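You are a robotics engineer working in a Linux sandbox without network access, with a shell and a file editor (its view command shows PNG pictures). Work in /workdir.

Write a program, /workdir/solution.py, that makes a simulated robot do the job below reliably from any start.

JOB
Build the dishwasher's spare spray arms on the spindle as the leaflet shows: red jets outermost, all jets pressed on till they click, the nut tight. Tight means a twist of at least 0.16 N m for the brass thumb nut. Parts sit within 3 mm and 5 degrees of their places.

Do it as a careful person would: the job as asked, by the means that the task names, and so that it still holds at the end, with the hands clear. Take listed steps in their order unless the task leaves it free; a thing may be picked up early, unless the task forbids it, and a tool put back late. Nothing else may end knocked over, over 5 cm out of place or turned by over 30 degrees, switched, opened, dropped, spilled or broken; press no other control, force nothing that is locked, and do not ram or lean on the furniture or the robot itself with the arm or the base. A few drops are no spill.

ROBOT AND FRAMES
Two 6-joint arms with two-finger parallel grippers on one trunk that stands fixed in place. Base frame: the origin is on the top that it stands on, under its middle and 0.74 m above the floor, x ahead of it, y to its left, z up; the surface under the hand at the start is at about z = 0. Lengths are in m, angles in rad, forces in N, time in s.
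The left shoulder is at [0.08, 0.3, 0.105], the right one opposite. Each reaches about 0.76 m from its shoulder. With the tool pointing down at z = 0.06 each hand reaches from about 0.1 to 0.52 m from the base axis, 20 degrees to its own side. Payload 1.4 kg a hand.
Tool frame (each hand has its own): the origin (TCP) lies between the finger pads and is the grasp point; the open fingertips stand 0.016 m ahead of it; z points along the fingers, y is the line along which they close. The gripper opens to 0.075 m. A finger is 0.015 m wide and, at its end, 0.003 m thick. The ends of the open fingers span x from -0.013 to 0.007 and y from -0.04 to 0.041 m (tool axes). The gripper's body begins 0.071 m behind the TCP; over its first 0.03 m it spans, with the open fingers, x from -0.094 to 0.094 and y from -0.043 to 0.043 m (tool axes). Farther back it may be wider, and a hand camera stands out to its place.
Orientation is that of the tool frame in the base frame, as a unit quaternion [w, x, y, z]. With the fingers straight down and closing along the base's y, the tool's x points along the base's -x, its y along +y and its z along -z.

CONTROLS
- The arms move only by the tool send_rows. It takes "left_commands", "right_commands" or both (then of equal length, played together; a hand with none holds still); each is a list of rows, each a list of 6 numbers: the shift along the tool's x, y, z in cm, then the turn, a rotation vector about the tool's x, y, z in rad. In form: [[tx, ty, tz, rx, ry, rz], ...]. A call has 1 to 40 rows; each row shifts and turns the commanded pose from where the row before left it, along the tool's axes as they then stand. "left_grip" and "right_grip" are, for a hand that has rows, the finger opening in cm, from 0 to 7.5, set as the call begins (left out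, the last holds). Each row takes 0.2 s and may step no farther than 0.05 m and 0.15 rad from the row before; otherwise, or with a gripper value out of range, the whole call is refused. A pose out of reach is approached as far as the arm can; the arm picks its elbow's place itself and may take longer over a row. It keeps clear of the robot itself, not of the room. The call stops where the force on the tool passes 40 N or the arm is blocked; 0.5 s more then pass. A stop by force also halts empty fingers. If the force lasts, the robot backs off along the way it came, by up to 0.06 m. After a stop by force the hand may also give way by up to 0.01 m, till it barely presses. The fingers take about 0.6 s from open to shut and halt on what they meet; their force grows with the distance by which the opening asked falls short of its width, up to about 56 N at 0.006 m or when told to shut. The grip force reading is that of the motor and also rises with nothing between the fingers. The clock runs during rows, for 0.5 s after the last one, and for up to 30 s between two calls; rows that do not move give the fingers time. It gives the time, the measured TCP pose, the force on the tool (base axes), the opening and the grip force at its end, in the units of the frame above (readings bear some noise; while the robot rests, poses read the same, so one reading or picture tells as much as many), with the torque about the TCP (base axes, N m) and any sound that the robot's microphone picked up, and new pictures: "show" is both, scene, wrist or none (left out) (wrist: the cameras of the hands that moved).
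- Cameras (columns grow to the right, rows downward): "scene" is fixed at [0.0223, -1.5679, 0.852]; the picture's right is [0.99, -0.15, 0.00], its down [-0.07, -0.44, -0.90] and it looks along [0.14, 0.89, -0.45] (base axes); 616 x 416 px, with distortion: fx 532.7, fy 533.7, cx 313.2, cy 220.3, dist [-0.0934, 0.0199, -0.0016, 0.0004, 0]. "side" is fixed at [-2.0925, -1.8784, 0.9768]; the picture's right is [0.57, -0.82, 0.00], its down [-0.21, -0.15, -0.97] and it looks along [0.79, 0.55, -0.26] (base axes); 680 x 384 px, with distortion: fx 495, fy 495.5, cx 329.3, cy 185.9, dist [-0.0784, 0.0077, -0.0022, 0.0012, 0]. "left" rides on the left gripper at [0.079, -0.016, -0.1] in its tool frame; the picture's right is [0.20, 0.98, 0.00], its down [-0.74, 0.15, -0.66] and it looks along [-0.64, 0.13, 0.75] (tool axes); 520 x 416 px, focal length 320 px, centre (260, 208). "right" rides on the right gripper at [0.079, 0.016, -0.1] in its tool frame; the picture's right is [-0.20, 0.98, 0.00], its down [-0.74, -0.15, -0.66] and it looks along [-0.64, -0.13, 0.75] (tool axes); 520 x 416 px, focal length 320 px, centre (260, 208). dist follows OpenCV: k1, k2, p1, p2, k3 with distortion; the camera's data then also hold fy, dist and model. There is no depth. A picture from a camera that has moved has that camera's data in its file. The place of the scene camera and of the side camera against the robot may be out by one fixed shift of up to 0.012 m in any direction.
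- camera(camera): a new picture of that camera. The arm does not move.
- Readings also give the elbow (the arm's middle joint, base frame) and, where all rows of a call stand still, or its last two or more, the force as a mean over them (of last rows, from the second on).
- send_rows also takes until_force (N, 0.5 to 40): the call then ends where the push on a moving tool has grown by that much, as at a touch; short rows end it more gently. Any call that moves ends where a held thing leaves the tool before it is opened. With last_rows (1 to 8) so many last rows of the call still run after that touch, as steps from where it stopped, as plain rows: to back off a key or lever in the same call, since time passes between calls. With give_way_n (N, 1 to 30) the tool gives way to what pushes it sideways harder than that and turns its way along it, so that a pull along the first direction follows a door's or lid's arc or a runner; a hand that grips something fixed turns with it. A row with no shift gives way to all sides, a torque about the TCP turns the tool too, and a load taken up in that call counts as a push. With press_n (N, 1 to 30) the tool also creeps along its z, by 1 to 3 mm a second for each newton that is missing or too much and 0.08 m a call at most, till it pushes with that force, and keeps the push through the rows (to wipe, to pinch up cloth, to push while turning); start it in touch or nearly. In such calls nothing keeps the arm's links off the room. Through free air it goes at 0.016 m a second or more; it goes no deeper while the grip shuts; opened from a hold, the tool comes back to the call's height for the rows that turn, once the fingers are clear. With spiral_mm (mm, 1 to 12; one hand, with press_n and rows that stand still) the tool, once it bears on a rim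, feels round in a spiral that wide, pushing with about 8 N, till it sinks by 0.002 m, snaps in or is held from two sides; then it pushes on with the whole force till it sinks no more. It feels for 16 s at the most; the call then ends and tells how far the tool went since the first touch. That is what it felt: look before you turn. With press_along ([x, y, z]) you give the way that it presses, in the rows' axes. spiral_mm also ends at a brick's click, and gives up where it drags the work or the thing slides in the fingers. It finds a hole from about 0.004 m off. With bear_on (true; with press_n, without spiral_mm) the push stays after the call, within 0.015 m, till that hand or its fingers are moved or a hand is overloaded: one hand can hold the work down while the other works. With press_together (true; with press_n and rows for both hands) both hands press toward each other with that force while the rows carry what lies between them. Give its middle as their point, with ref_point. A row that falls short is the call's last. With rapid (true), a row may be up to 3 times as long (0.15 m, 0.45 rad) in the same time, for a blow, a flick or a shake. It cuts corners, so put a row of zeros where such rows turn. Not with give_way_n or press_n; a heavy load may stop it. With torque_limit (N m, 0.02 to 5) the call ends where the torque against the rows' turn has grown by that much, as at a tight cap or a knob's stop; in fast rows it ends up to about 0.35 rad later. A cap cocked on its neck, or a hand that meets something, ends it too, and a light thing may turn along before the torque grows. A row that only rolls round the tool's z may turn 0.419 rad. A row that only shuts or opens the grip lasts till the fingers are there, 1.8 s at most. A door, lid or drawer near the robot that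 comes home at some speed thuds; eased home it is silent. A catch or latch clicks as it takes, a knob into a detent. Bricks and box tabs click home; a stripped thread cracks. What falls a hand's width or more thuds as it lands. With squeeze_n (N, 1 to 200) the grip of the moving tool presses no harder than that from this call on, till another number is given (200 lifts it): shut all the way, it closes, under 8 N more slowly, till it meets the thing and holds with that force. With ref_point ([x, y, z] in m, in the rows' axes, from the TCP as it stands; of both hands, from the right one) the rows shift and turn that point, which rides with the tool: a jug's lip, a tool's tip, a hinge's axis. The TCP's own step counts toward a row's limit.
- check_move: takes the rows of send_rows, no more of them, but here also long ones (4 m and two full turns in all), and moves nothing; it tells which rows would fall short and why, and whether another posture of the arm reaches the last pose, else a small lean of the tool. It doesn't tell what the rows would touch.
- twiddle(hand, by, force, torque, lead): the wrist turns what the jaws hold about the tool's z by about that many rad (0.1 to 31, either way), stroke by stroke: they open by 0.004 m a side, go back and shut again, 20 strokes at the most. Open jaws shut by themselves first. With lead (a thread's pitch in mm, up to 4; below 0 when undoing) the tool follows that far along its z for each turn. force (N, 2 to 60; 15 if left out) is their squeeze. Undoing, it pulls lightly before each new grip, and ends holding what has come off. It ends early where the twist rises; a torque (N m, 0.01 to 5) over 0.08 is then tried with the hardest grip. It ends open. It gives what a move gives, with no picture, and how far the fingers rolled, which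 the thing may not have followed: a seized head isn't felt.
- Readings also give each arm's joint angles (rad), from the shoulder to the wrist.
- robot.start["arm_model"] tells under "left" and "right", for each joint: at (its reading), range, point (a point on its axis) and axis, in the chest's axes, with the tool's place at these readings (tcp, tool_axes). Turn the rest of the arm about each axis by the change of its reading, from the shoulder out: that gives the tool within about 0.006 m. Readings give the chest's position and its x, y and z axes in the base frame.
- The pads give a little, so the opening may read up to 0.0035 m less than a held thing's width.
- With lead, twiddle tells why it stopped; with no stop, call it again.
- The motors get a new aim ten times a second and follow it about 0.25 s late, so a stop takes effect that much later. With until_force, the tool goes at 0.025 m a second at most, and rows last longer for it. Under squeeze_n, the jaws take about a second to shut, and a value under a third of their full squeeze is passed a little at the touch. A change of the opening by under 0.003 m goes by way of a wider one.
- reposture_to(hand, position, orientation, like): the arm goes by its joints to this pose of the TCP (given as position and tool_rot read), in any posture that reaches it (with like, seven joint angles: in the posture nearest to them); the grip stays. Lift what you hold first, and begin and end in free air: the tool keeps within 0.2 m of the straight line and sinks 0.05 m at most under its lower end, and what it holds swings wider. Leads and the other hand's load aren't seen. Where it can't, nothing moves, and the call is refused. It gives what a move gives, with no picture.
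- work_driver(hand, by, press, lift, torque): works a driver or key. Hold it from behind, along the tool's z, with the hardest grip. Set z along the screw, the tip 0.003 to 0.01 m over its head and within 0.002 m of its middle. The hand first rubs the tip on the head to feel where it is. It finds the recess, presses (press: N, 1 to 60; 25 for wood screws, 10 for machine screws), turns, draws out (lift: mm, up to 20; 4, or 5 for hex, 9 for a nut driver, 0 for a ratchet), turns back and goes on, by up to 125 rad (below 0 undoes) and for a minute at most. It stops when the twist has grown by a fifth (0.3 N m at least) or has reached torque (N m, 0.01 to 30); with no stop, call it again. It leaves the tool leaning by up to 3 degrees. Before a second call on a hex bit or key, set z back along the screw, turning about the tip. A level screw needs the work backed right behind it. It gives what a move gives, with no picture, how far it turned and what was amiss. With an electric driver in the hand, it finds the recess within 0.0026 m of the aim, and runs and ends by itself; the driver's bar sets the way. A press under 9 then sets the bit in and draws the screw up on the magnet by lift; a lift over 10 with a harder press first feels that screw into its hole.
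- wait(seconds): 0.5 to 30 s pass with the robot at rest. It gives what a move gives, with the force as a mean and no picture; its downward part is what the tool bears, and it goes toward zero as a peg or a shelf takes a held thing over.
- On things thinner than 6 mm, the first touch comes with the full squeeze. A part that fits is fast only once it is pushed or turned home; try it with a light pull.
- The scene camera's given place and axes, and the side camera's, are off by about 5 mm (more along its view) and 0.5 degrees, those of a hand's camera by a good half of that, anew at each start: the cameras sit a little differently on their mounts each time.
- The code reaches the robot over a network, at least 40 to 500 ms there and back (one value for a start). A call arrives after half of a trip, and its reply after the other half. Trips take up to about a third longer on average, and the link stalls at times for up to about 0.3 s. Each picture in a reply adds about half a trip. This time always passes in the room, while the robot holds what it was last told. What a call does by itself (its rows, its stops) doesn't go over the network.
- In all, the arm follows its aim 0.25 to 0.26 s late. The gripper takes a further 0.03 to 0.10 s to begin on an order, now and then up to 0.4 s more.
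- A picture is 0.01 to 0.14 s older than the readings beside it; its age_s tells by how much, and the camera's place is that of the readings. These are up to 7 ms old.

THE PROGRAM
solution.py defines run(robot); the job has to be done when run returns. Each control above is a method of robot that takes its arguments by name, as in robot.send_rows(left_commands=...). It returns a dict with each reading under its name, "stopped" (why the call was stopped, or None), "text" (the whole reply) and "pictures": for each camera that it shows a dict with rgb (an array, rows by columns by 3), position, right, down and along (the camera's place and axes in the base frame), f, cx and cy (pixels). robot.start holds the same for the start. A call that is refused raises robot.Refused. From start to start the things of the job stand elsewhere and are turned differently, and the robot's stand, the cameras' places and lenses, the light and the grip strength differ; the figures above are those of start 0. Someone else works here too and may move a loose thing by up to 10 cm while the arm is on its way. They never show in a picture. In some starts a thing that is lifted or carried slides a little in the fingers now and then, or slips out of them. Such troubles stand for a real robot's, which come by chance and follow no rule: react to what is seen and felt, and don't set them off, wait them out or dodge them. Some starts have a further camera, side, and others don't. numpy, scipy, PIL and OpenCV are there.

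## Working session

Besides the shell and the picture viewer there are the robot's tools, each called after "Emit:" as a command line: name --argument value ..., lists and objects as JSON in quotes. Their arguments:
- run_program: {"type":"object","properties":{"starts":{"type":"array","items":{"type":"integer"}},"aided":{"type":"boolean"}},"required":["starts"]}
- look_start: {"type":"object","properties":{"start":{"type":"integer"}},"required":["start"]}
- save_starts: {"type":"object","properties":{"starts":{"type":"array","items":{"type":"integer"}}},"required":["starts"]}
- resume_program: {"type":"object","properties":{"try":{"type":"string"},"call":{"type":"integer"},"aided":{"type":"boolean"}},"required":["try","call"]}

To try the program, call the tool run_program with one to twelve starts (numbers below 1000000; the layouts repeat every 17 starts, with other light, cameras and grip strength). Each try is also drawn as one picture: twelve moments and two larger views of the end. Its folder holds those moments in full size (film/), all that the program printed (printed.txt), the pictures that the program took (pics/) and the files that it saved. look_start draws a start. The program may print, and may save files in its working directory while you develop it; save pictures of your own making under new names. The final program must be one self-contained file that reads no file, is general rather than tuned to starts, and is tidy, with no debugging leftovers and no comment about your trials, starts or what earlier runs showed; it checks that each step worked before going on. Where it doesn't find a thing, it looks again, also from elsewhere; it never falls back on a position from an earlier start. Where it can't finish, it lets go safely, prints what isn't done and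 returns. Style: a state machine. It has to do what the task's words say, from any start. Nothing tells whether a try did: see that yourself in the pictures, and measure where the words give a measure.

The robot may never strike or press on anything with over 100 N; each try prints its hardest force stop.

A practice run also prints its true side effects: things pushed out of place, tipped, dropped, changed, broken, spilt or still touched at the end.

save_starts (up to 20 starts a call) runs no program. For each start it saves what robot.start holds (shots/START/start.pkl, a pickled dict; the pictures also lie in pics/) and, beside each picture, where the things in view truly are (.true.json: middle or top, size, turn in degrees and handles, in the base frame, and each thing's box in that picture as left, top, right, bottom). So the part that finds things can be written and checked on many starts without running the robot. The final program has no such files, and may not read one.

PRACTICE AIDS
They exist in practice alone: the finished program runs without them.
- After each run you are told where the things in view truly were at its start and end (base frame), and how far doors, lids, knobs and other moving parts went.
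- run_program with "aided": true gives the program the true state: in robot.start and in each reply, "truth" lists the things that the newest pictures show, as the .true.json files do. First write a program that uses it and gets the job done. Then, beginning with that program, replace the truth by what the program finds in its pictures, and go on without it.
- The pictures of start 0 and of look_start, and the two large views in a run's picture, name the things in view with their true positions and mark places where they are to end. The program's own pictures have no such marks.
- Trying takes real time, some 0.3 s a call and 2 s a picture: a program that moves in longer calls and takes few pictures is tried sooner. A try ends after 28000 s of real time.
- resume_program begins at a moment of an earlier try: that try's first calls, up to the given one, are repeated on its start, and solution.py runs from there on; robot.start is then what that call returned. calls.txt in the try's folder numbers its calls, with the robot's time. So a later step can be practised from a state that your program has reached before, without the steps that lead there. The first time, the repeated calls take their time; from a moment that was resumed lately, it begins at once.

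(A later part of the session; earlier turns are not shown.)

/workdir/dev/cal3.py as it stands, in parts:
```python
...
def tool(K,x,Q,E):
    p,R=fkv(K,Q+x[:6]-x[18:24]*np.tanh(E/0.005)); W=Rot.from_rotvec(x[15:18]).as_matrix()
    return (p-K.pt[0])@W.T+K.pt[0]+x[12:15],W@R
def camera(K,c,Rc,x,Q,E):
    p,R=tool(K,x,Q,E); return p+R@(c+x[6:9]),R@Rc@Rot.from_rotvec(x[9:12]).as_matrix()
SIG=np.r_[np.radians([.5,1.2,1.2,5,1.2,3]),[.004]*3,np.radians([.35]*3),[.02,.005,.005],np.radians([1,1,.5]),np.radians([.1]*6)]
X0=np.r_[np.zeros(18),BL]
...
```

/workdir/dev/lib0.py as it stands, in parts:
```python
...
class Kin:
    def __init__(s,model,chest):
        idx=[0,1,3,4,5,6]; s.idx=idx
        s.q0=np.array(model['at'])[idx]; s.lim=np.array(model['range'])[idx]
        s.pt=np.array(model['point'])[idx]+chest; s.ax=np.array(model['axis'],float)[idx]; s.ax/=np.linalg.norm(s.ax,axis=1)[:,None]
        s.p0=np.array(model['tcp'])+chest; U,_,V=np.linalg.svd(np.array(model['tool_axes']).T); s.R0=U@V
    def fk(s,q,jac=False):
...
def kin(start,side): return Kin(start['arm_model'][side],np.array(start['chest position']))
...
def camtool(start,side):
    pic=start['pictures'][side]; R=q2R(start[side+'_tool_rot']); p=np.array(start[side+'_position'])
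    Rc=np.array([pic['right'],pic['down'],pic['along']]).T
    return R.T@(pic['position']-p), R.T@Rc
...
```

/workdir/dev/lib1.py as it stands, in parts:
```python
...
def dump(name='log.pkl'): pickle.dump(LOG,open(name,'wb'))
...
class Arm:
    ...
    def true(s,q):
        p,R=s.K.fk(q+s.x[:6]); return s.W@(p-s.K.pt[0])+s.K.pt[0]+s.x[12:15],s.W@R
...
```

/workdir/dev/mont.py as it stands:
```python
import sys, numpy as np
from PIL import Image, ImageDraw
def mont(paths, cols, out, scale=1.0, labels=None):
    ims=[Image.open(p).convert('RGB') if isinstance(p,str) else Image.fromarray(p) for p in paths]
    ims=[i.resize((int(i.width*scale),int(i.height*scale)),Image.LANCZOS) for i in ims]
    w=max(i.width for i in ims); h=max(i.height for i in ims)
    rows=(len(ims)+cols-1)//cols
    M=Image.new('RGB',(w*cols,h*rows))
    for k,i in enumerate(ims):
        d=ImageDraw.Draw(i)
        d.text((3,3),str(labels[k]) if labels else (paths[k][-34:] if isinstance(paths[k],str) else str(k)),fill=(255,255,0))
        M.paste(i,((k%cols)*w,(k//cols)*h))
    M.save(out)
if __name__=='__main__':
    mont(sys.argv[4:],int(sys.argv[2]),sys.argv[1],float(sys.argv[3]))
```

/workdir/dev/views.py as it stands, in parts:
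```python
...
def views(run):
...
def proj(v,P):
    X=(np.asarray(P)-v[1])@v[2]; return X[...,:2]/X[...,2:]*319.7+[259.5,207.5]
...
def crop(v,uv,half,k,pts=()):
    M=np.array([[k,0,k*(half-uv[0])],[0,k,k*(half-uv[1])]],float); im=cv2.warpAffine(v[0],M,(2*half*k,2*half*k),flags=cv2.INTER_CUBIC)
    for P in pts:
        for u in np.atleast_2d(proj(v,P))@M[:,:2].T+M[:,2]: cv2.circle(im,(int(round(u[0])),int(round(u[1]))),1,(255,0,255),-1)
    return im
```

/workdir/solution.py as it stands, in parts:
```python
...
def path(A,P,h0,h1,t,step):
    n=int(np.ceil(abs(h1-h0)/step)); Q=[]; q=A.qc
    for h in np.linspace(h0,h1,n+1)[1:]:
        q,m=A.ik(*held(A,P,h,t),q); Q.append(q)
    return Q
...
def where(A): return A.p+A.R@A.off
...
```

View /workdir/pics/m.png

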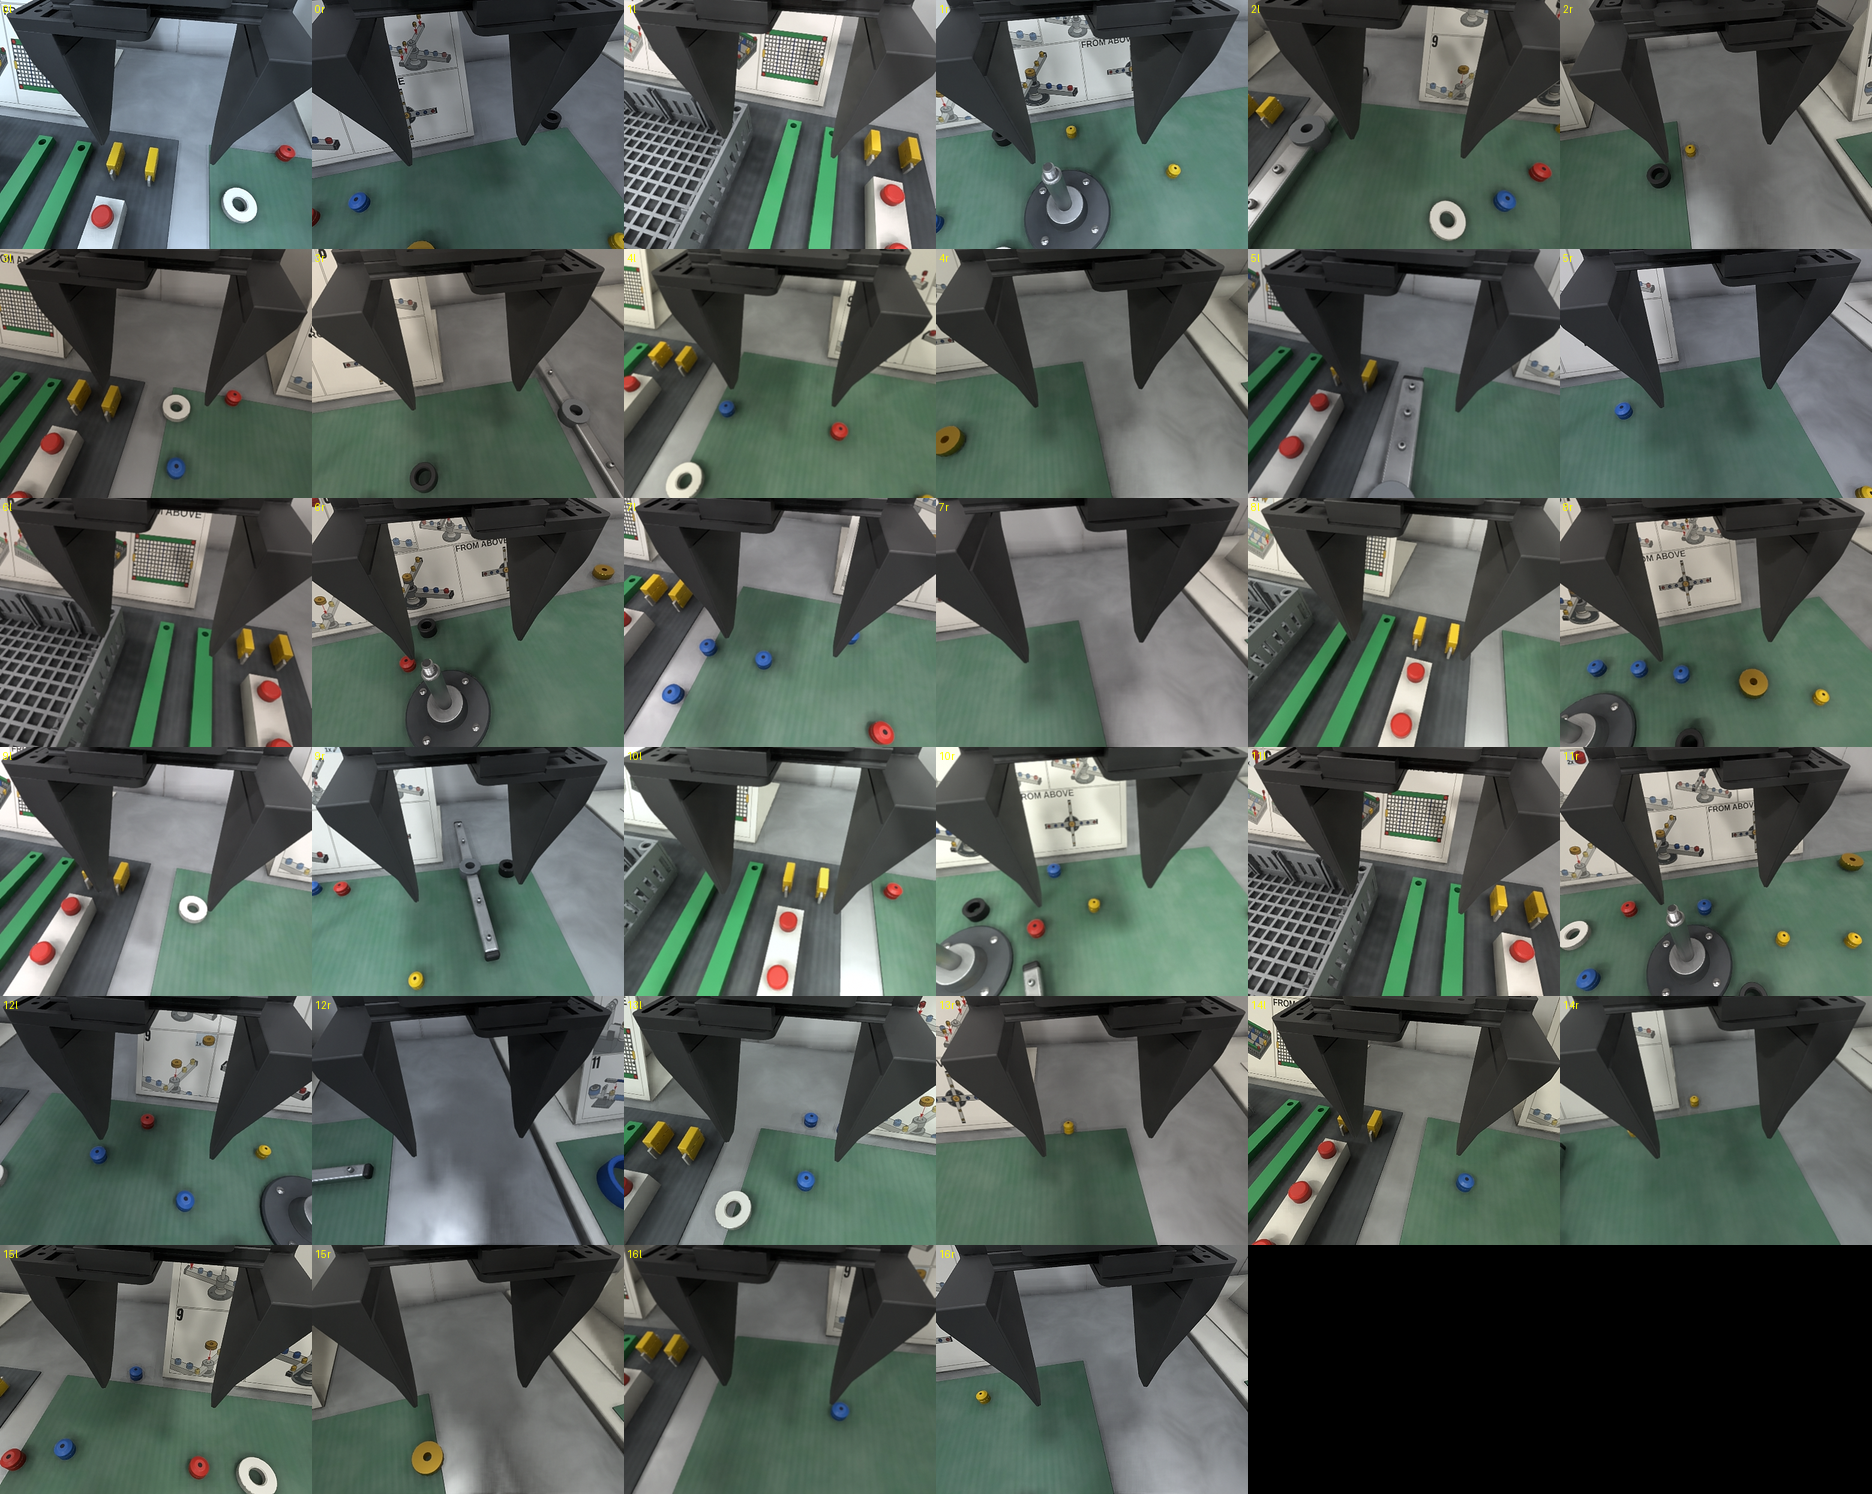

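View /workdir/pics/m2.png

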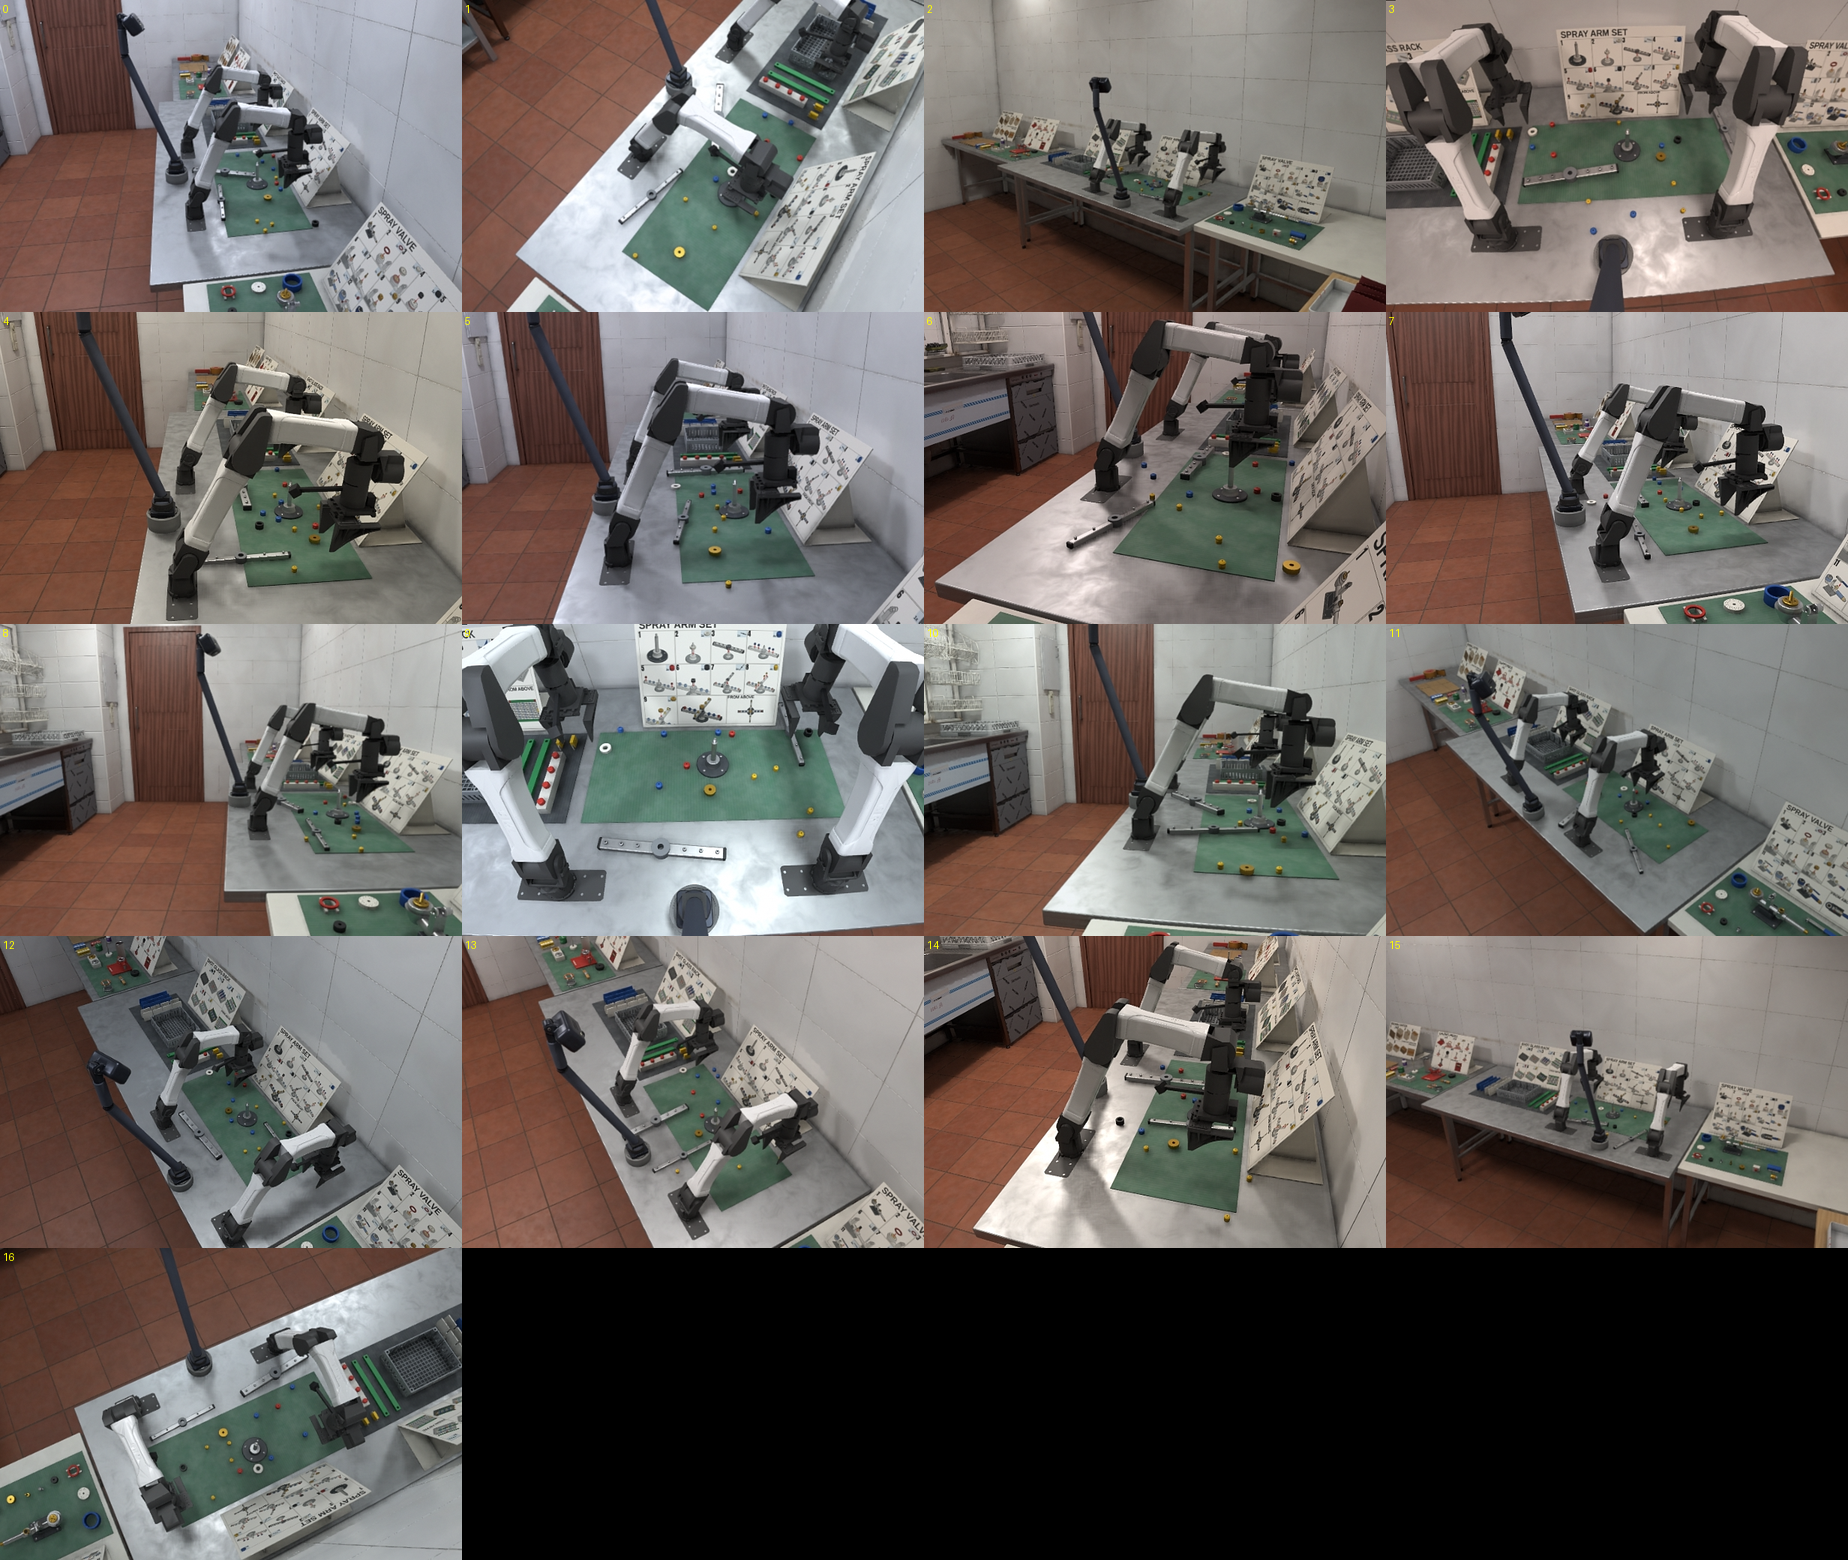

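```bash
cd /workdir; cat > /tmp/a.py <<'E'
import sys; sys.path.insert(0,'dev')
from views import *
from mont import mont
import json,glob,collections
N=collections.defaultdict(set)
for s in range(17):
    for f in glob.glob(f'shots/{s}/pics/*.true.json'):
        for t in json.load(open(f))['things']: N[t['name']].add((tuple(t['size']),t['foot_top_z'][1],t['yaw'] if 'pin' in t['name'] else 0))
for k,v in N.items(): print(k,len(v),sorted(v,key=lambda a:-a[1])[:2],set(a[2] for a in v))
ims=[]
for s in (9,16,4):
    V=views(f'runs/007_start{s}'); L=pickle.load(open(f'runs/007_start{s}/log.pkl','rb')); T={}
    for l in L:
        for t in l[4].get('truth',[]): T.setdefault(t['name'],t)
    for n in ('slide ring','spacer bush','brass thumb nut','wash jet','drive jet','rinse jet','wide wash arm','thin rinse arm'):
        P=np.array(T[n]['centre'][:2]+[T[n]['foot_top_z'][1]]); c=[]
        for v in V:
            u=proj(v,P); d=(P-v[1])@v[2][:,2]
            if d>0 and 40<u[0]<480 and 40<u[1]<150: c.append((d,v,u))
        c.sort(key=lambda a:a[0])
        d,v,u=c[0] if c else (0,V[0],(100,100)); ims.append(crop(v,u,40,3)[::-1,::-1].copy())
mont(ims,8,'pics/m.png',1)
E
python /tmp/a.py
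```

```text
slide ring 2 [((0.034, 0.034, 0.009), 0.012, 0), ((0.034, 0.034, 0.009), 0.009, 0)] {0}
wide wash arm 3 [((0.304, 0.044, 0.026), 0.031, 0), ((0.304, 0.044, 0.026), 0.029, 0)] {0}
spacer bush 2 [((0.026, 0.026, 0.016), 0.019, 0), ((0.026, 0.026, 0.016), 0.016, 0)] {0}
thin rinse arm 5 [((0.264, 0.032, 0.02), 0.026, 0), ((0.264, 0.032, 0.02), 0.025, 0)] {0}
brass thumb nut 2 [((0.032, 0.032, 0.015), 0.018, 0), ((0.032, 0.032, 0.015), 0.015, 0)] {0}
wash jet 4 [((0.018, 0.018, 0.015), 0.021, 0), ((0.018, 0.018, 0.015), 0.02, 0)] {0}
drive jet 2 [((0.018, 0.018, 0.015), 0.018, 0), ((0.018, 0.018, 0.015), 0.015, 0)] {0}
rinse jet 4 [((0.014, 0.014, 0.015), 0.02, 0), ((0.014, 0.014, 0.015), 0.019, 0)] {0}
rack tag 1 [((0.01, 0.03, 0.025), 0.032, 0)] {0}
push pin 1 [((0.018, 0.018, 0.037), 0.042, -90.0)] {-90.0}
top rail 1 [((0.248, 0.019, 0.012), 0.015, 0)] {0}
rubber bumper 1 [((0.057, 0.057, 0.025), 0.028, 0)] {0}
shot glass rack 1 [((0.248, 0.188, 0.06), 0.063, 0)] {0}
spray face 1 [((0.042, 0.042, 0.009), 0.012, 0)] {0}
spray arm set leaflet 1 [((0.42, 0.193, 0.265), 0.265, 0)] {0}
```

View /workdir/pics/m.png

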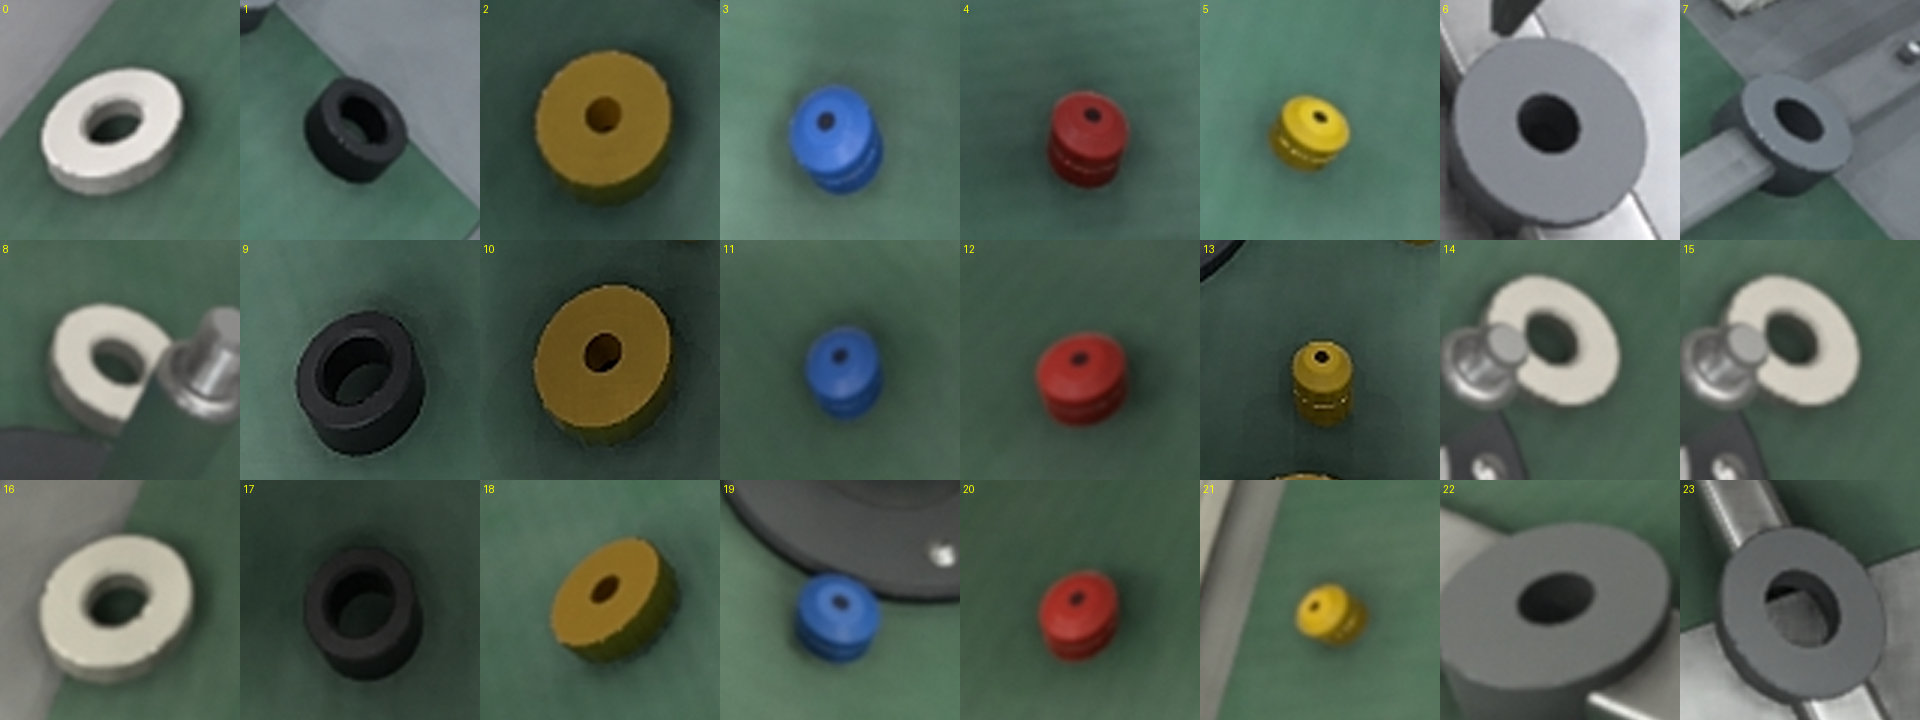

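```bash
mkdir -p /workdir/src; cd /workdir; cat > src/a_base.py <<'E'
"""Builds the dishwasher's spray arm set on its spindle.

The hands first survey the bench with their cameras. That gives a map of the parts and,
from the same pictures, the errors of the arms' readings. A state machine (class Job) then
takes the parts in the leaflet's order: it plans a grasp, looks again, picks, fits, and
checks the fit. Lengths are in m and angles in rad, in the base frame unless noted.
"""
from dataclasses import dataclass, field
from itertools import product

import cv2
import numpy as np
from scipy.spatial.transform import Rotation

cv2.setNumThreads(1)


# ---------------------------------------------------------------------------- geometry

UP = np.array([0.0, 0.0, 1.0])


def wrap(angle, period=2 * np.pi):
    return (angle + period / 2) % period - period / 2


def unit(vectors):
    return vectors / np.maximum(np.linalg.norm(vectors, axis=-1, keepdims=True), 1e-12)


def level(angle):
    """Horizontal unit vectors at these angles from the base's x."""
    angle = np.asarray(angle, float)
    return np.stack([np.cos(angle), np.sin(angle), np.zeros_like(angle)], -1)


def rotation(vector):
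    return Rotation.from_rotvec(vector).as_matrix()


def rotation_vector(matrix):
    return Rotation.from_matrix(matrix).as_rotvec()


def tool_axes(heading, tilt):
    """Fingers down and tilted toward `heading`, closing along a level line across it."""
    heading, tilt = np.broadcast_arrays(heading, tilt)
    across = level(heading + np.pi / 2)
    along = np.sin(tilt)[..., None] * level(heading) - np.cos(tilt)[..., None] * UP
    return np.stack([np.cross(across, along), across, along], -1)


def heading_of(axes):
    return np.arctan2(-axes[..., 0, 1], axes[..., 1, 1])


def polyline(corners, spacing):
    """Points along straight lines through the corners, without the first corner."""
    corners = np.asarray(corners, float)
    pieces = []
    for a, b in zip(corners[:-1], corners[1:]):
        count = max(1, int(np.ceil(np.linalg.norm((b - a) / spacing))))
        pieces.append(np.linspace(a, b, count + 1)[1:])
    return np.concatenate(pieces)


class Chain:
    """Kinematics of one arm as its readings give them, for many postures at once."""

    def __init__(self, model, chest):
        self.used = [i for i, (low, high) in enumerate(model["range"]) if high > low]
        self.home = np.array(model["at"])[self.used]
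        self.low, self.high = np.array(model["range"])[self.used].T
        self.points = np.array(model["point"])[self.used] + chest
        self.axes = unit(np.array(model["axis"], float)[self.used])
        self.crosses = np.cross(np.eye(3), self.axes[:, None])
        self.tcp = np.array(model["tcp"]) + chest
        self.tool = Rotation.from_matrix(np.array(model["tool_axes"]).T).as_matrix()
        self.shoulder = self.points[0]

    def forward(self, joints, jacobian=False):
        turn, shift = np.eye(3), np.zeros(3)
        axes, points = [], []
        for i, (point, cross) in enumerate(zip(self.points, self.crosses)):
            angle = (joints[..., i] - self.home[i])[..., None, None]
            pivot = turn @ point + shift
            turn = turn @ (np.eye(3) + np.sin(angle) * cross + (1 - np.cos(angle)) * (cross @ cross))
            shift = pivot - turn @ point
            axes.append(turn @ self.axes[i])
            points.append(turn @ point + shift)
        position = turn @ self.tcp + shift
        if not jacobian:
            return position, turn @ self.tool
        axes, points = np.stack(axes, -2), np.stack(points, -2)
        columns = np.concatenate([np.cross(axes, position[..., None, :] - points), axes], -1)
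        return position, turn @ self.tool, columns.swapaxes(-1, -2)

    def inverse(self, position, axes, seed=None):
        """Joint angles for these poses, and whether each pose was reached."""
        if seed is None:
            away = position - self.shoulder
            azimuth = np.arctan2(away[..., 1], away[..., 0])
            seed = np.broadcast_to(self.home, azimuth.shape + (6,)).copy()
            seed[..., 0] += np.sign(self.axes[0, 2]) * azimuth
            seed[..., 5] += np.sign(self.axes[5, 2]) * wrap(heading_of(axes) - azimuth)
        joints = np.broadcast_to(seed, position.shape[:-1] + (6,)).copy()
        weight = np.array([1, 1, 1, 0.3, 0.3, 0.3])
        for _ in range(25):
            now, now_axes, columns = self.forward(joints, True)
            twist = 0.5 * np.cross(now_axes, axes, axis=-2).sum(-1)
            miss = np.concatenate([position - now, twist], -1) * weight
            size = np.linalg.norm(miss, axis=-1)
            if size.max() < 1e-5:
                break
            columns = columns * weight[:, None]
            rows = columns.swapaxes(-1, -2)
            step = (rows @ np.linalg.solve(columns @ rows + 1e-5 * np.eye(6), miss[..., None]))[..., 0]
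            joints += step * 0.4 / np.maximum(np.abs(step).max(-1, keepdims=True), 0.4)
            joints = np.clip(joints, self.low - 0.2, self.high + 0.2)
        return joints, size < 3e-4
E
cat > dev/survey_design.py <<'E'
import sys,pickle; sys.path.insert(0,'src'); sys.path.insert(0,'dev')
from a_base import *
from lib0 import camtool
np.set_printoptions(precision=2,suppress=True,linewidth=200)
st=pickle.load(open('shots/9/start.pkl','rb'))
def gripper(w):
    F=np.array([(7,16,3),(-4,16,3),(7,-15,7),(-33,-15,7),(7,-55,24),(-50,-33,15),(-100,-50,22),(-100,-62,24)])*1e-3
    out=[]
    for s in (-1,1): out.append(np.r_[np.c_[F[:,0],np.full(len(F),s*w/2),F[:,1]],np.c_[F[:,0],s*(w/2+F[:,2]),F[:,1]]])
    out.append(np.array(list(product((-.1,0),(-.06,.06),(-.058,-.08)))))
    return out
def mask(side,w=.075):
    c,Rc=camtool(st,side); m=np.zeros((416,520),np.uint8)
    for P in gripper(w):
        X=(P-c)@Rc; u=X[:,:2]/X[:,2:]*319.7+[259.5,207.5]; cv2.fillConvexPoly(m,cv2.convexHull(u.round().astype(np.int32)),1)
    return m
if __name__=='__main__':
    from mont import mont
    ims=[]
    for side in ('left','right'):
        im=st['pictures'][side]['rgb'].copy(); m=mask(side); e=cv2.dilate(m,np.ones((3,3)))-m; im[e>0]=(255,0,255); ims.append(im)
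    import glob
    L=pickle.load(open('runs/018_start9/log.pkl','rb'))
    for tag,side,cp,cR,d in L:
        if side+'_width' in d: w=d[side+'_width']
        if tag in('hover',) and side in d.get('pictures',{}):
            im=d['pictures'][side]['rgb'].copy(); m=mask(side,w+.001); e=cv2.dilate(m,np.ones((3,3)))-m; im[e>0]=(255,0,255); ims.append(im)
    mont(ims[:4],4,'pics/m.png',0.9)
    for side in ('left','right'):
        C=Chain(st['arm_model'][side],np.array(st['chest position']))
        P=np.array([[.4,.2,.05],[.3,0,.1],[.2,.5,.1]])*[1,1 if side=='left' else -1,1]; R=tool_axes(np.array([0,.3,1.])*(1 if side=='left' else -1),np.array([0,.2,-.1]))
        q,ok=C.inverse(P,R); print(q,ok,C.forward(q)[0]-P)
E
python dev/survey_design.py
```

```text
[[ 0.25  0.51  1.48  1.15  1.57  0.25]
 [ 0.87  0.43  1.38  1.25  1.75  1.16]
 [-0.97  0.16  1.78  1.31  1.57  0.03]] [ True  True  True] [[-0.  0. -0.]
 [-0.  0. -0.]
 [-0. -0. -0.]]
[[ 0.25  0.51  1.48  1.15  1.57  0.25]
 [ 0.87  0.43  1.38  1.25  1.75  1.16]
 [-0.97  0.16  1.78  1.31  1.57  0.03]] [ True  True  True] [[-0. -0. -0.]
 [-0. -0. -0.]
 [-0.  0. -0.]]
```

View /workdir/pics/m.png

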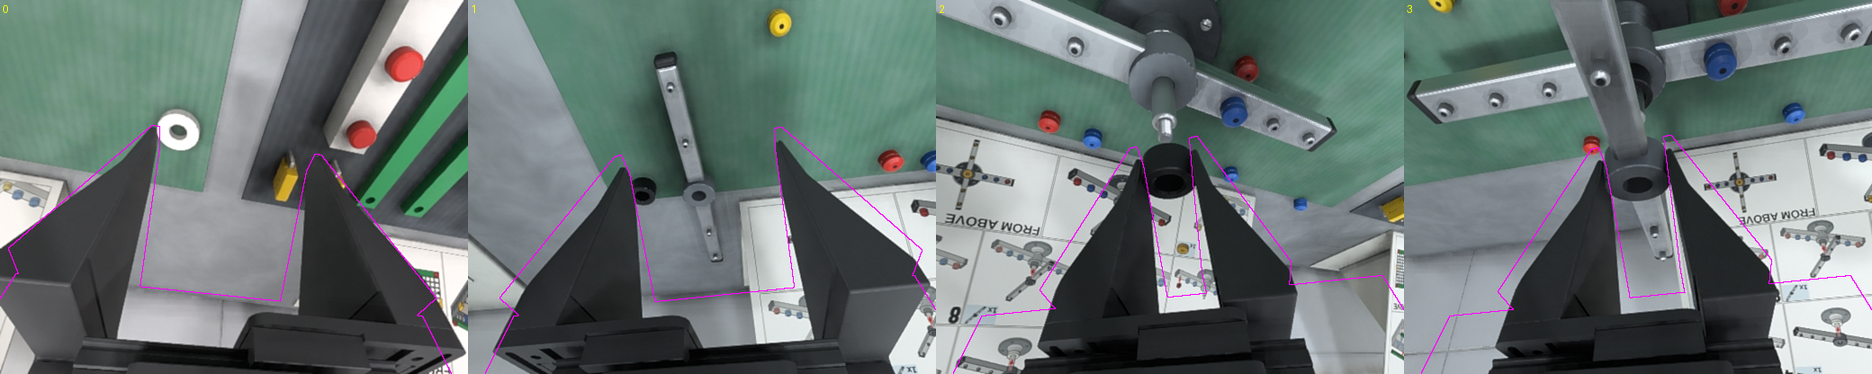

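```bash
cd /workdir; cat > /tmp/b.py <<'E'
import sys; sys.path.insert(0,'dev')
from survey_design import *
side='right'; C=Chain(st['arm_model'][side],np.array(st['chest position'])); c,Rc=camtool(st,side)
rng=np.random.default_rng(0); N=150000
Q=np.c_[rng.uniform(-1.5,1.8,N),rng.uniform(-.9,.7,N),rng.uniform(.9,2.5,N),rng.uniform(.6,1.45,N),np.pi/2+rng.uniform(-.45,.45,N),rng.uniform(-1.9,1.9,N)].round(1)
Q[:,3]=np.minimum(Q[:,3],1.4)
p,R=C.forward(Q); G=np.concatenate(gripper(.075)+[np.array(list(product((.06,.11),(-.01,.04),(-.09,-.125))))])
W=np.einsum('nij,kj->nki',R,G)+p[:,None]
r=np.linalg.norm(W[...,:2]-C.shoulder[:2],axis=2)
ok=(W[...,2].min(1)>.145)&((W[...,0]-.55*W[...,2]).max(1)<.45)&(r.min(1)>.11)&(np.linalg.norm(W[...,:2],axis=2).min(1)>.1)&(W[...,1].max(1)<.1)&(W[...,1].min(1)>-.68)&(R[:,2,2]<-.7)&(W[...,0].min(1)>.0)
Q,p,R=Q[ok],p[ok],R[ok]; print(len(Q))
gx,gy=np.meshgrid(np.arange(.05,.63,.02),np.arange(-.68,.13,.02)); P=np.c_[gx.ravel(),gy.ravel(),np.full(gx.size,.018)]
d=np.linalg.norm(P[:,:2]-C.shoulder[:2],axis=1); keep=(d<.6)&(d>.08)&(np.linalg.norm(P[:,:2],axis=1)>.06); P=P[keep]
m=cv2.dilate(mask(side),np.ones((25,25)))
cp=p+R@c; cR=R@Rc; X=np.einsum('nkj,nji->nki',P[None]-cp[:,None],cR); u=X[...,:2]/X[...,2:]*319.7+[259.5,207.5]
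vis=(X[...,2]>.05)&(u[...,0]>18)&(u[...,0]<502)&(u[...,1]>18)&(u[...,1]<398); ui=np.where(vis[...,None],u,0).astype(int); vis&=m[ui[...,1],ui[...,0]]==0
dist=np.linalg.norm(X,axis=2); se=(cp[:,2:3]-.018)/dist; res=.32/X[...,2]*se
# own column hides what lies behind it
a=cp[:,None,:2]-C.shoulder[:2]; b=P[None,:,:2]-cp[:,None,:2]; t=np.clip(-(a*b).sum(2)/(b*b).sum(2),0,1); vis&=np.linalg.norm(a+t[...,None]*b,axis=2)>.05
ql=(vis*np.clip((res-.4)/.4,0,1)*np.clip((se-.5)/.15,0,1)).astype(np.float32)
wt=np.where(P[:,1]>.02,.4,1)*np.where(P[:,0]>.57,.4,1)*np.where(P[:,1]<-.6,.4,1)
f=lambda cnt:(wt*(1-np.exp(-.9*cnt))).sum(-1)
K=14; S=[]
for k in range(K): S.append(int(np.argmax(f(ql[S].sum(0)+ql))))
for it in range(3):
    for k in range(K): S[k]=int(np.argmax(f(ql[S[:k]+S[k+1:]].sum(0)+ql)))
D=np.abs(Q[S][:,None]-Q[S][None]).max(2)+.3*np.abs(Q[S][:,None]-Q[S][None]).sum(2); best=None
for rep in range(300):
    o=list(rng.permutation(K)); cost=lambda o:D[o[:-1],o[1:]].sum()+np.abs(Q[S][o[0]]-C.home).max()
    imp=True
    while imp:
        imp=False
        for i in range(K):
            for j in range(i+2,K+1):
                n=o[:i]+o[i:j][::-1]+o[j:]
                if cost(n)<cost(o)-1e-9: o=n; imp=True
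    if best is None or cost(o)<cost(best): best=o
    if rep>20: break
S=[S[i] for i in best]
for i in S: print(Q[i],p[i],cp[i],np.degrees(np.arccos(-R[i,2,2])).round())
cnt=np.full(gx.size,-1.); cnt[keep]=ql[S].sum(0)
for row in cnt.reshape(gx.shape).T[::-1]: print(''.join(' ' if v<0 else str(min(9,int(v+.3))) for v in row[::-1]))
pickle.dump(Q[S],open('dev/survey.pkl','wb'))
E
OMP_NUM_THREADS=2 python /tmp/b.py
```

```text
11278
[-1.  -0.2  1.7  1.4  1.2  1.3] [ 0.28 -0.45  0.23] [ 0.29 -0.41  0.35] 25.0
[-1.3 -0.3  1.8  1.4  1.5  1.2] [ 0.17 -0.5   0.2 ] [ 0.23 -0.45  0.3 ] 14.0
[-1.3 -0.4  2.   1.4  1.3  1.8] [ 0.2  -0.47  0.18] [ 0.24 -0.48  0.3 ] 17.0
[-1.2 -0.4  1.7  1.4  1.3  1.8] [ 0.23 -0.49  0.27] [ 0.26 -0.46  0.39] 29.0
[-0.8 -0.4  1.8  1.4  1.2  1.8] [ 0.29 -0.39  0.25] [ 0.31 -0.37  0.38] 29.0
[-0.3 -0.4  1.8  1.4  1.3  1.8] [ 0.31 -0.29  0.24] [ 0.32 -0.24  0.36] 25.0
[-0.7  0.1  1.4  1.4  1.2  1.8] [ 0.39 -0.45  0.24] [ 0.41 -0.43  0.36] 25.0
[-0.6  0.2  1.1  1.4  1.2  1.9] [ 0.44 -0.44  0.3 ] [ 0.45 -0.41  0.42] 33.0
[-0.2  0.2  1.1  1.3  1.2  1.8] [ 0.48 -0.28  0.31] [ 0.46 -0.25  0.43] 37.0
[0.2 0.3 1.1 1.3 1.3 1.8] [ 0.47 -0.13  0.26] [ 0.44 -0.09  0.38] 29.0
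[0.2 0.1 1.4 1.4 1.1 1.7] [ 0.37 -0.12  0.25] [ 0.36 -0.1   0.38] 30.0
[ 0.4 -0.2  1.6  1.3  1.1  1.8] [ 0.29 -0.08  0.29] [ 0.26 -0.07  0.41] 36.0
[ 0.6 -0.1  1.6  1.4  1.3  1.9] [ 0.26 -0.06  0.23] [ 0.25 -0.02  0.35] 21.0
[0.7 0.1 1.6 1.3 1.1 1.7] [0.24 0.   0.2 ] [0.23 0.02 0.32] 28.0
          22212211111111112221111        
       12222222221111111122222111111     
      1122222322221111122322222112221    
    00112222222222211222332222222221111  
   0001333223222222222233322233322211221 
  001123333222222233223333233333222322221
 0011223333332223333333334333333333322221
00002223333433333444232343333344344332222
00113233334333323444333334334443422223222
02223334444444222334443333333334422222211
12223344443344332255443442223344432222211
12222344433334333566454443223444432222211
12222344433434434557654443333444433211111
12222344455554445567654454555455443212221
12222333555554454567654444455545433321111
12212344444554444355544554445445533332111
12223444444435545424556755545444543333111
12222444444443334433576755555555553322222
11222444443343223433266545555455553344332
11222444443333222324344544554345545433333
01222444443222211222335434553335655433332
01222444433111221223333343452334544433332
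01222444333321122223323332243334433443332
00222333233332122333222323233333323343321
00222333333223212233   122233333322223321
001223333333332102       2222323322122221
000123333333333321       2222223331121121
000112222222222222       2222222221111111
00001   2222222110       1222211121111111
```

```bash
cd /workdir; python - <<'E'
s=open('/tmp/b.py').read()
s=s.replace("np.clip((res-.4)/.4,0,1)","np.clip((res-.45)/.55,0,1)").replace("K=14","K=12")
add='''
from cal3 import camera,tool,SIG,X0
from lib0 import kin
K0=kin(st,side); LM=np.c_[rng.uniform(.22,.52,16),rng.uniform(-.35,.1,16),np.full(16,.018)]
def info(q):
    def pr(x,L):
        a,b=camera(K0,c,Rc,x,q,0*q); X=np.einsum('nkj,nji->nki',L[None]-a[:,None],b); return X[...,:2]/X[...,2:]*319.7+[259.5,207.5],X
    u,X=pr(X0,LM); v=(X[...,2]>.05)&(u[...,0]>18)&(u[...,0]<502)&(u[...,1]>18)&(u[...,1]<398); ui=np.where(v[...,None],u,0).astype(int); v&=m[ui[...,1],ui[...,0]]==0; v&=np.linalg.norm(X,axis=2)<.45
    J=np.zeros((len(q),16,2,18+32))
    for i in range(18): J[...,i]=(pr(X0+1e-5*np.eye(24)[i],LM)[0]-u)/1e-5
    for k in range(2):
        d=(pr(X0,LM+1e-5*np.eye(3)[k])[0]-u)/1e-5
        for j in range(16): J[:,j,:,18+2*j+k]=d[:,j]
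    J=(J*v[...,None,None]).reshape(len(q),32,50)/1.0; return J.swapaxes(1,2)@J
sig=np.r_[SIG[:18],np.ones(32)]; sig[[12,13,17]]=1e-5
Wp=np.c_[rng.uniform(.2,.48,60),rng.uniform(-.4,0,60),rng.uniform(.02,.1,60)]; az=np.arctan2(Wp[:,1]+.3,Wp[:,0]-.06)
qw,okw=C.inverse(Wp,tool_axes(az+rng.uniform(-1,1,60),rng.uniform(0,.35,60))); qw=qw[okw]
Jw=np.stack([(tool(K0,X0+1e-5*np.eye(24)[i],qw,0*qw)[0]-tool(K0,X0,qw,0*qw)[0])/1e-5 for i in range(18)],-1).reshape(-1,18); A=Jw.T@Jw/len(qw)
crit=lambda H: np.sqrt(np.einsum('...ij,ij->...',np.linalg.inv(H)[...,:18,:18],A))*1000
H=np.diag(sig**-2.)+info(Q[S]).sum(0); print('rms',crit(H))
cand=rng.permutation(len(Q))[:3000]; I=info(Q[cand])
for k in range(5):
    cr=crit(H+I); j=cr.argmin(); H=H+I[j]; S.append(int(cand[j])); print('rms',cr[j],Q[cand[j]])
K=len(S)
'''
s=s.replace("D=np.abs(Q[S][:,None]",add+"D=np.abs(Q[S][:,None]")
open('dev/survey_opt.py','w').write(s)
E
OMP_NUM_THREADS=2 python dev/survey_opt.py
```

```text
11278
rms 4.022267353899354
rms 3.2773385053250386 [ 0.7 -0.6  2.1  1.1  1.9  1.2]
rms 3.0911245703391645 [0.4 0.4 1.2 1.3 1.4 1.3]
rms 3.0011828613844442 [ 0.8  0.   1.7  1.4  1.9 -1.6]
rms 2.9376448082956026 [0.9 0.4 1.  1.4 1.9 0.9]
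rms 2.893890309812491 [-0.  -0.4  2.   1.1  1.2 -1.3]
[ 0.7 -0.6  2.1  1.1  1.9  1.2] [ 0.24 -0.17  0.18] [ 0.14 -0.11  0.24] 36.0
[0.9 0.4 1.  1.4 1.9 0.9] [0.33 0.01 0.21] [0.22 0.03 0.27] 27.0
[0.4 0.4 1.2 1.3 1.4 1.3] [ 0.41 -0.07  0.17] [ 0.36 -0.03  0.28] 17.0
[0.4 0.2 1.4 1.4 1.3 1.7] [ 0.35 -0.08  0.2 ] [ 0.35 -0.03  0.32] 17.0
[0.7 0.2 1.4 1.3 1.2 1.8] [0.29 0.02 0.21] [0.27 0.05 0.34] 25.0
[ 0.6 -0.1  1.6  1.4  1.3  1.9] [ 0.26 -0.06  0.23] [ 0.25 -0.02  0.35] 21.0
[ 0.3 -0.3  1.9  1.4  1.2  1.5] [ 0.24 -0.14  0.2 ] [ 0.22 -0.1   0.32] 23.0
[-0.2 -0.   1.7  1.3  1.1  1.4] [ 0.37 -0.25  0.2 ] [ 0.36 -0.22  0.32] 28.0
[-0.5  0.4  1.1  1.2  1.2  1.8] [ 0.51 -0.43  0.24] [ 0.51 -0.4   0.36] 33.0
[-0.6  0.2  1.1  1.4  1.2  1.9] [ 0.44 -0.44  0.3 ] [ 0.45 -0.41  0.42] 33.0
[-0.7  0.1  1.4  1.4  1.2  1.8] [ 0.39 -0.45  0.24] [ 0.41 -0.43  0.36] 25.0
[-1.3 -0.4  2.   1.4  1.3  1.8] [ 0.2  -0.47  0.18] [ 0.24 -0.48  0.3 ] 17.0
[-1.1 -0.3  1.9  1.4  1.1  1.7] [ 0.26 -0.45  0.21] [ 0.29 -0.45  0.34] 28.0
[-1.  -0.2  1.7  1.4  1.2  1.3] [ 0.28 -0.45  0.23] [ 0.29 -0.41  0.35] 25.0
[-1.4 -0.1  1.8  1.4  1.3  1. ] [ 0.18 -0.51  0.17] [ 0.22 -0.47  0.29] 16.0
[-0.  -0.4  2.   1.1  1.2 -1.3] [ 0.32 -0.28  0.17] [ 0.25 -0.38  0.22] 33.0
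[ 0.8  0.   1.7  1.4  1.9 -1.6] [ 0.32 -0.16  0.18] [ 0.34 -0.21  0.3 ] 19.0
          00000111000001111111111        
       00000011111110011111111111101     
      1111001101111111121111111112210    
    11211111110111112222111111122221101  
   0112222332111111232222111122222211111 
  111233333321221123222221122222222111111
 1122233333432222222222222112222222211111
11111133344332322221222232111222222221111
11112244444333432233323333221122321112111
12222235555545332332343333221113321111000
11102235565555333243343332111122221221100
11101124545655443543333332112333332221100
11101233434566654543432443233333333211100
11112234345547655765544443333333332211110
11112224455556666767554333333323332221221
11112223445566776655433333223323322232221
11112223445554455644435434322222211333211
11111223444454444554565434333333232222211
11111223334455334555466433333334433333331
11111222334454433545554222332244433322222
01111222233422322432434222333334433211111
01111223333222201323432222443333432221111
01111223344322100223222222233333321222111
00111222232332110221122212233333311122211
00111222232222111211   112232222211112111
001112222122222112       2222211211111110
000112222122211111       2222211111110011
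000001111122111112       1111100011000001
00000   1122111111       0111000000000000
```

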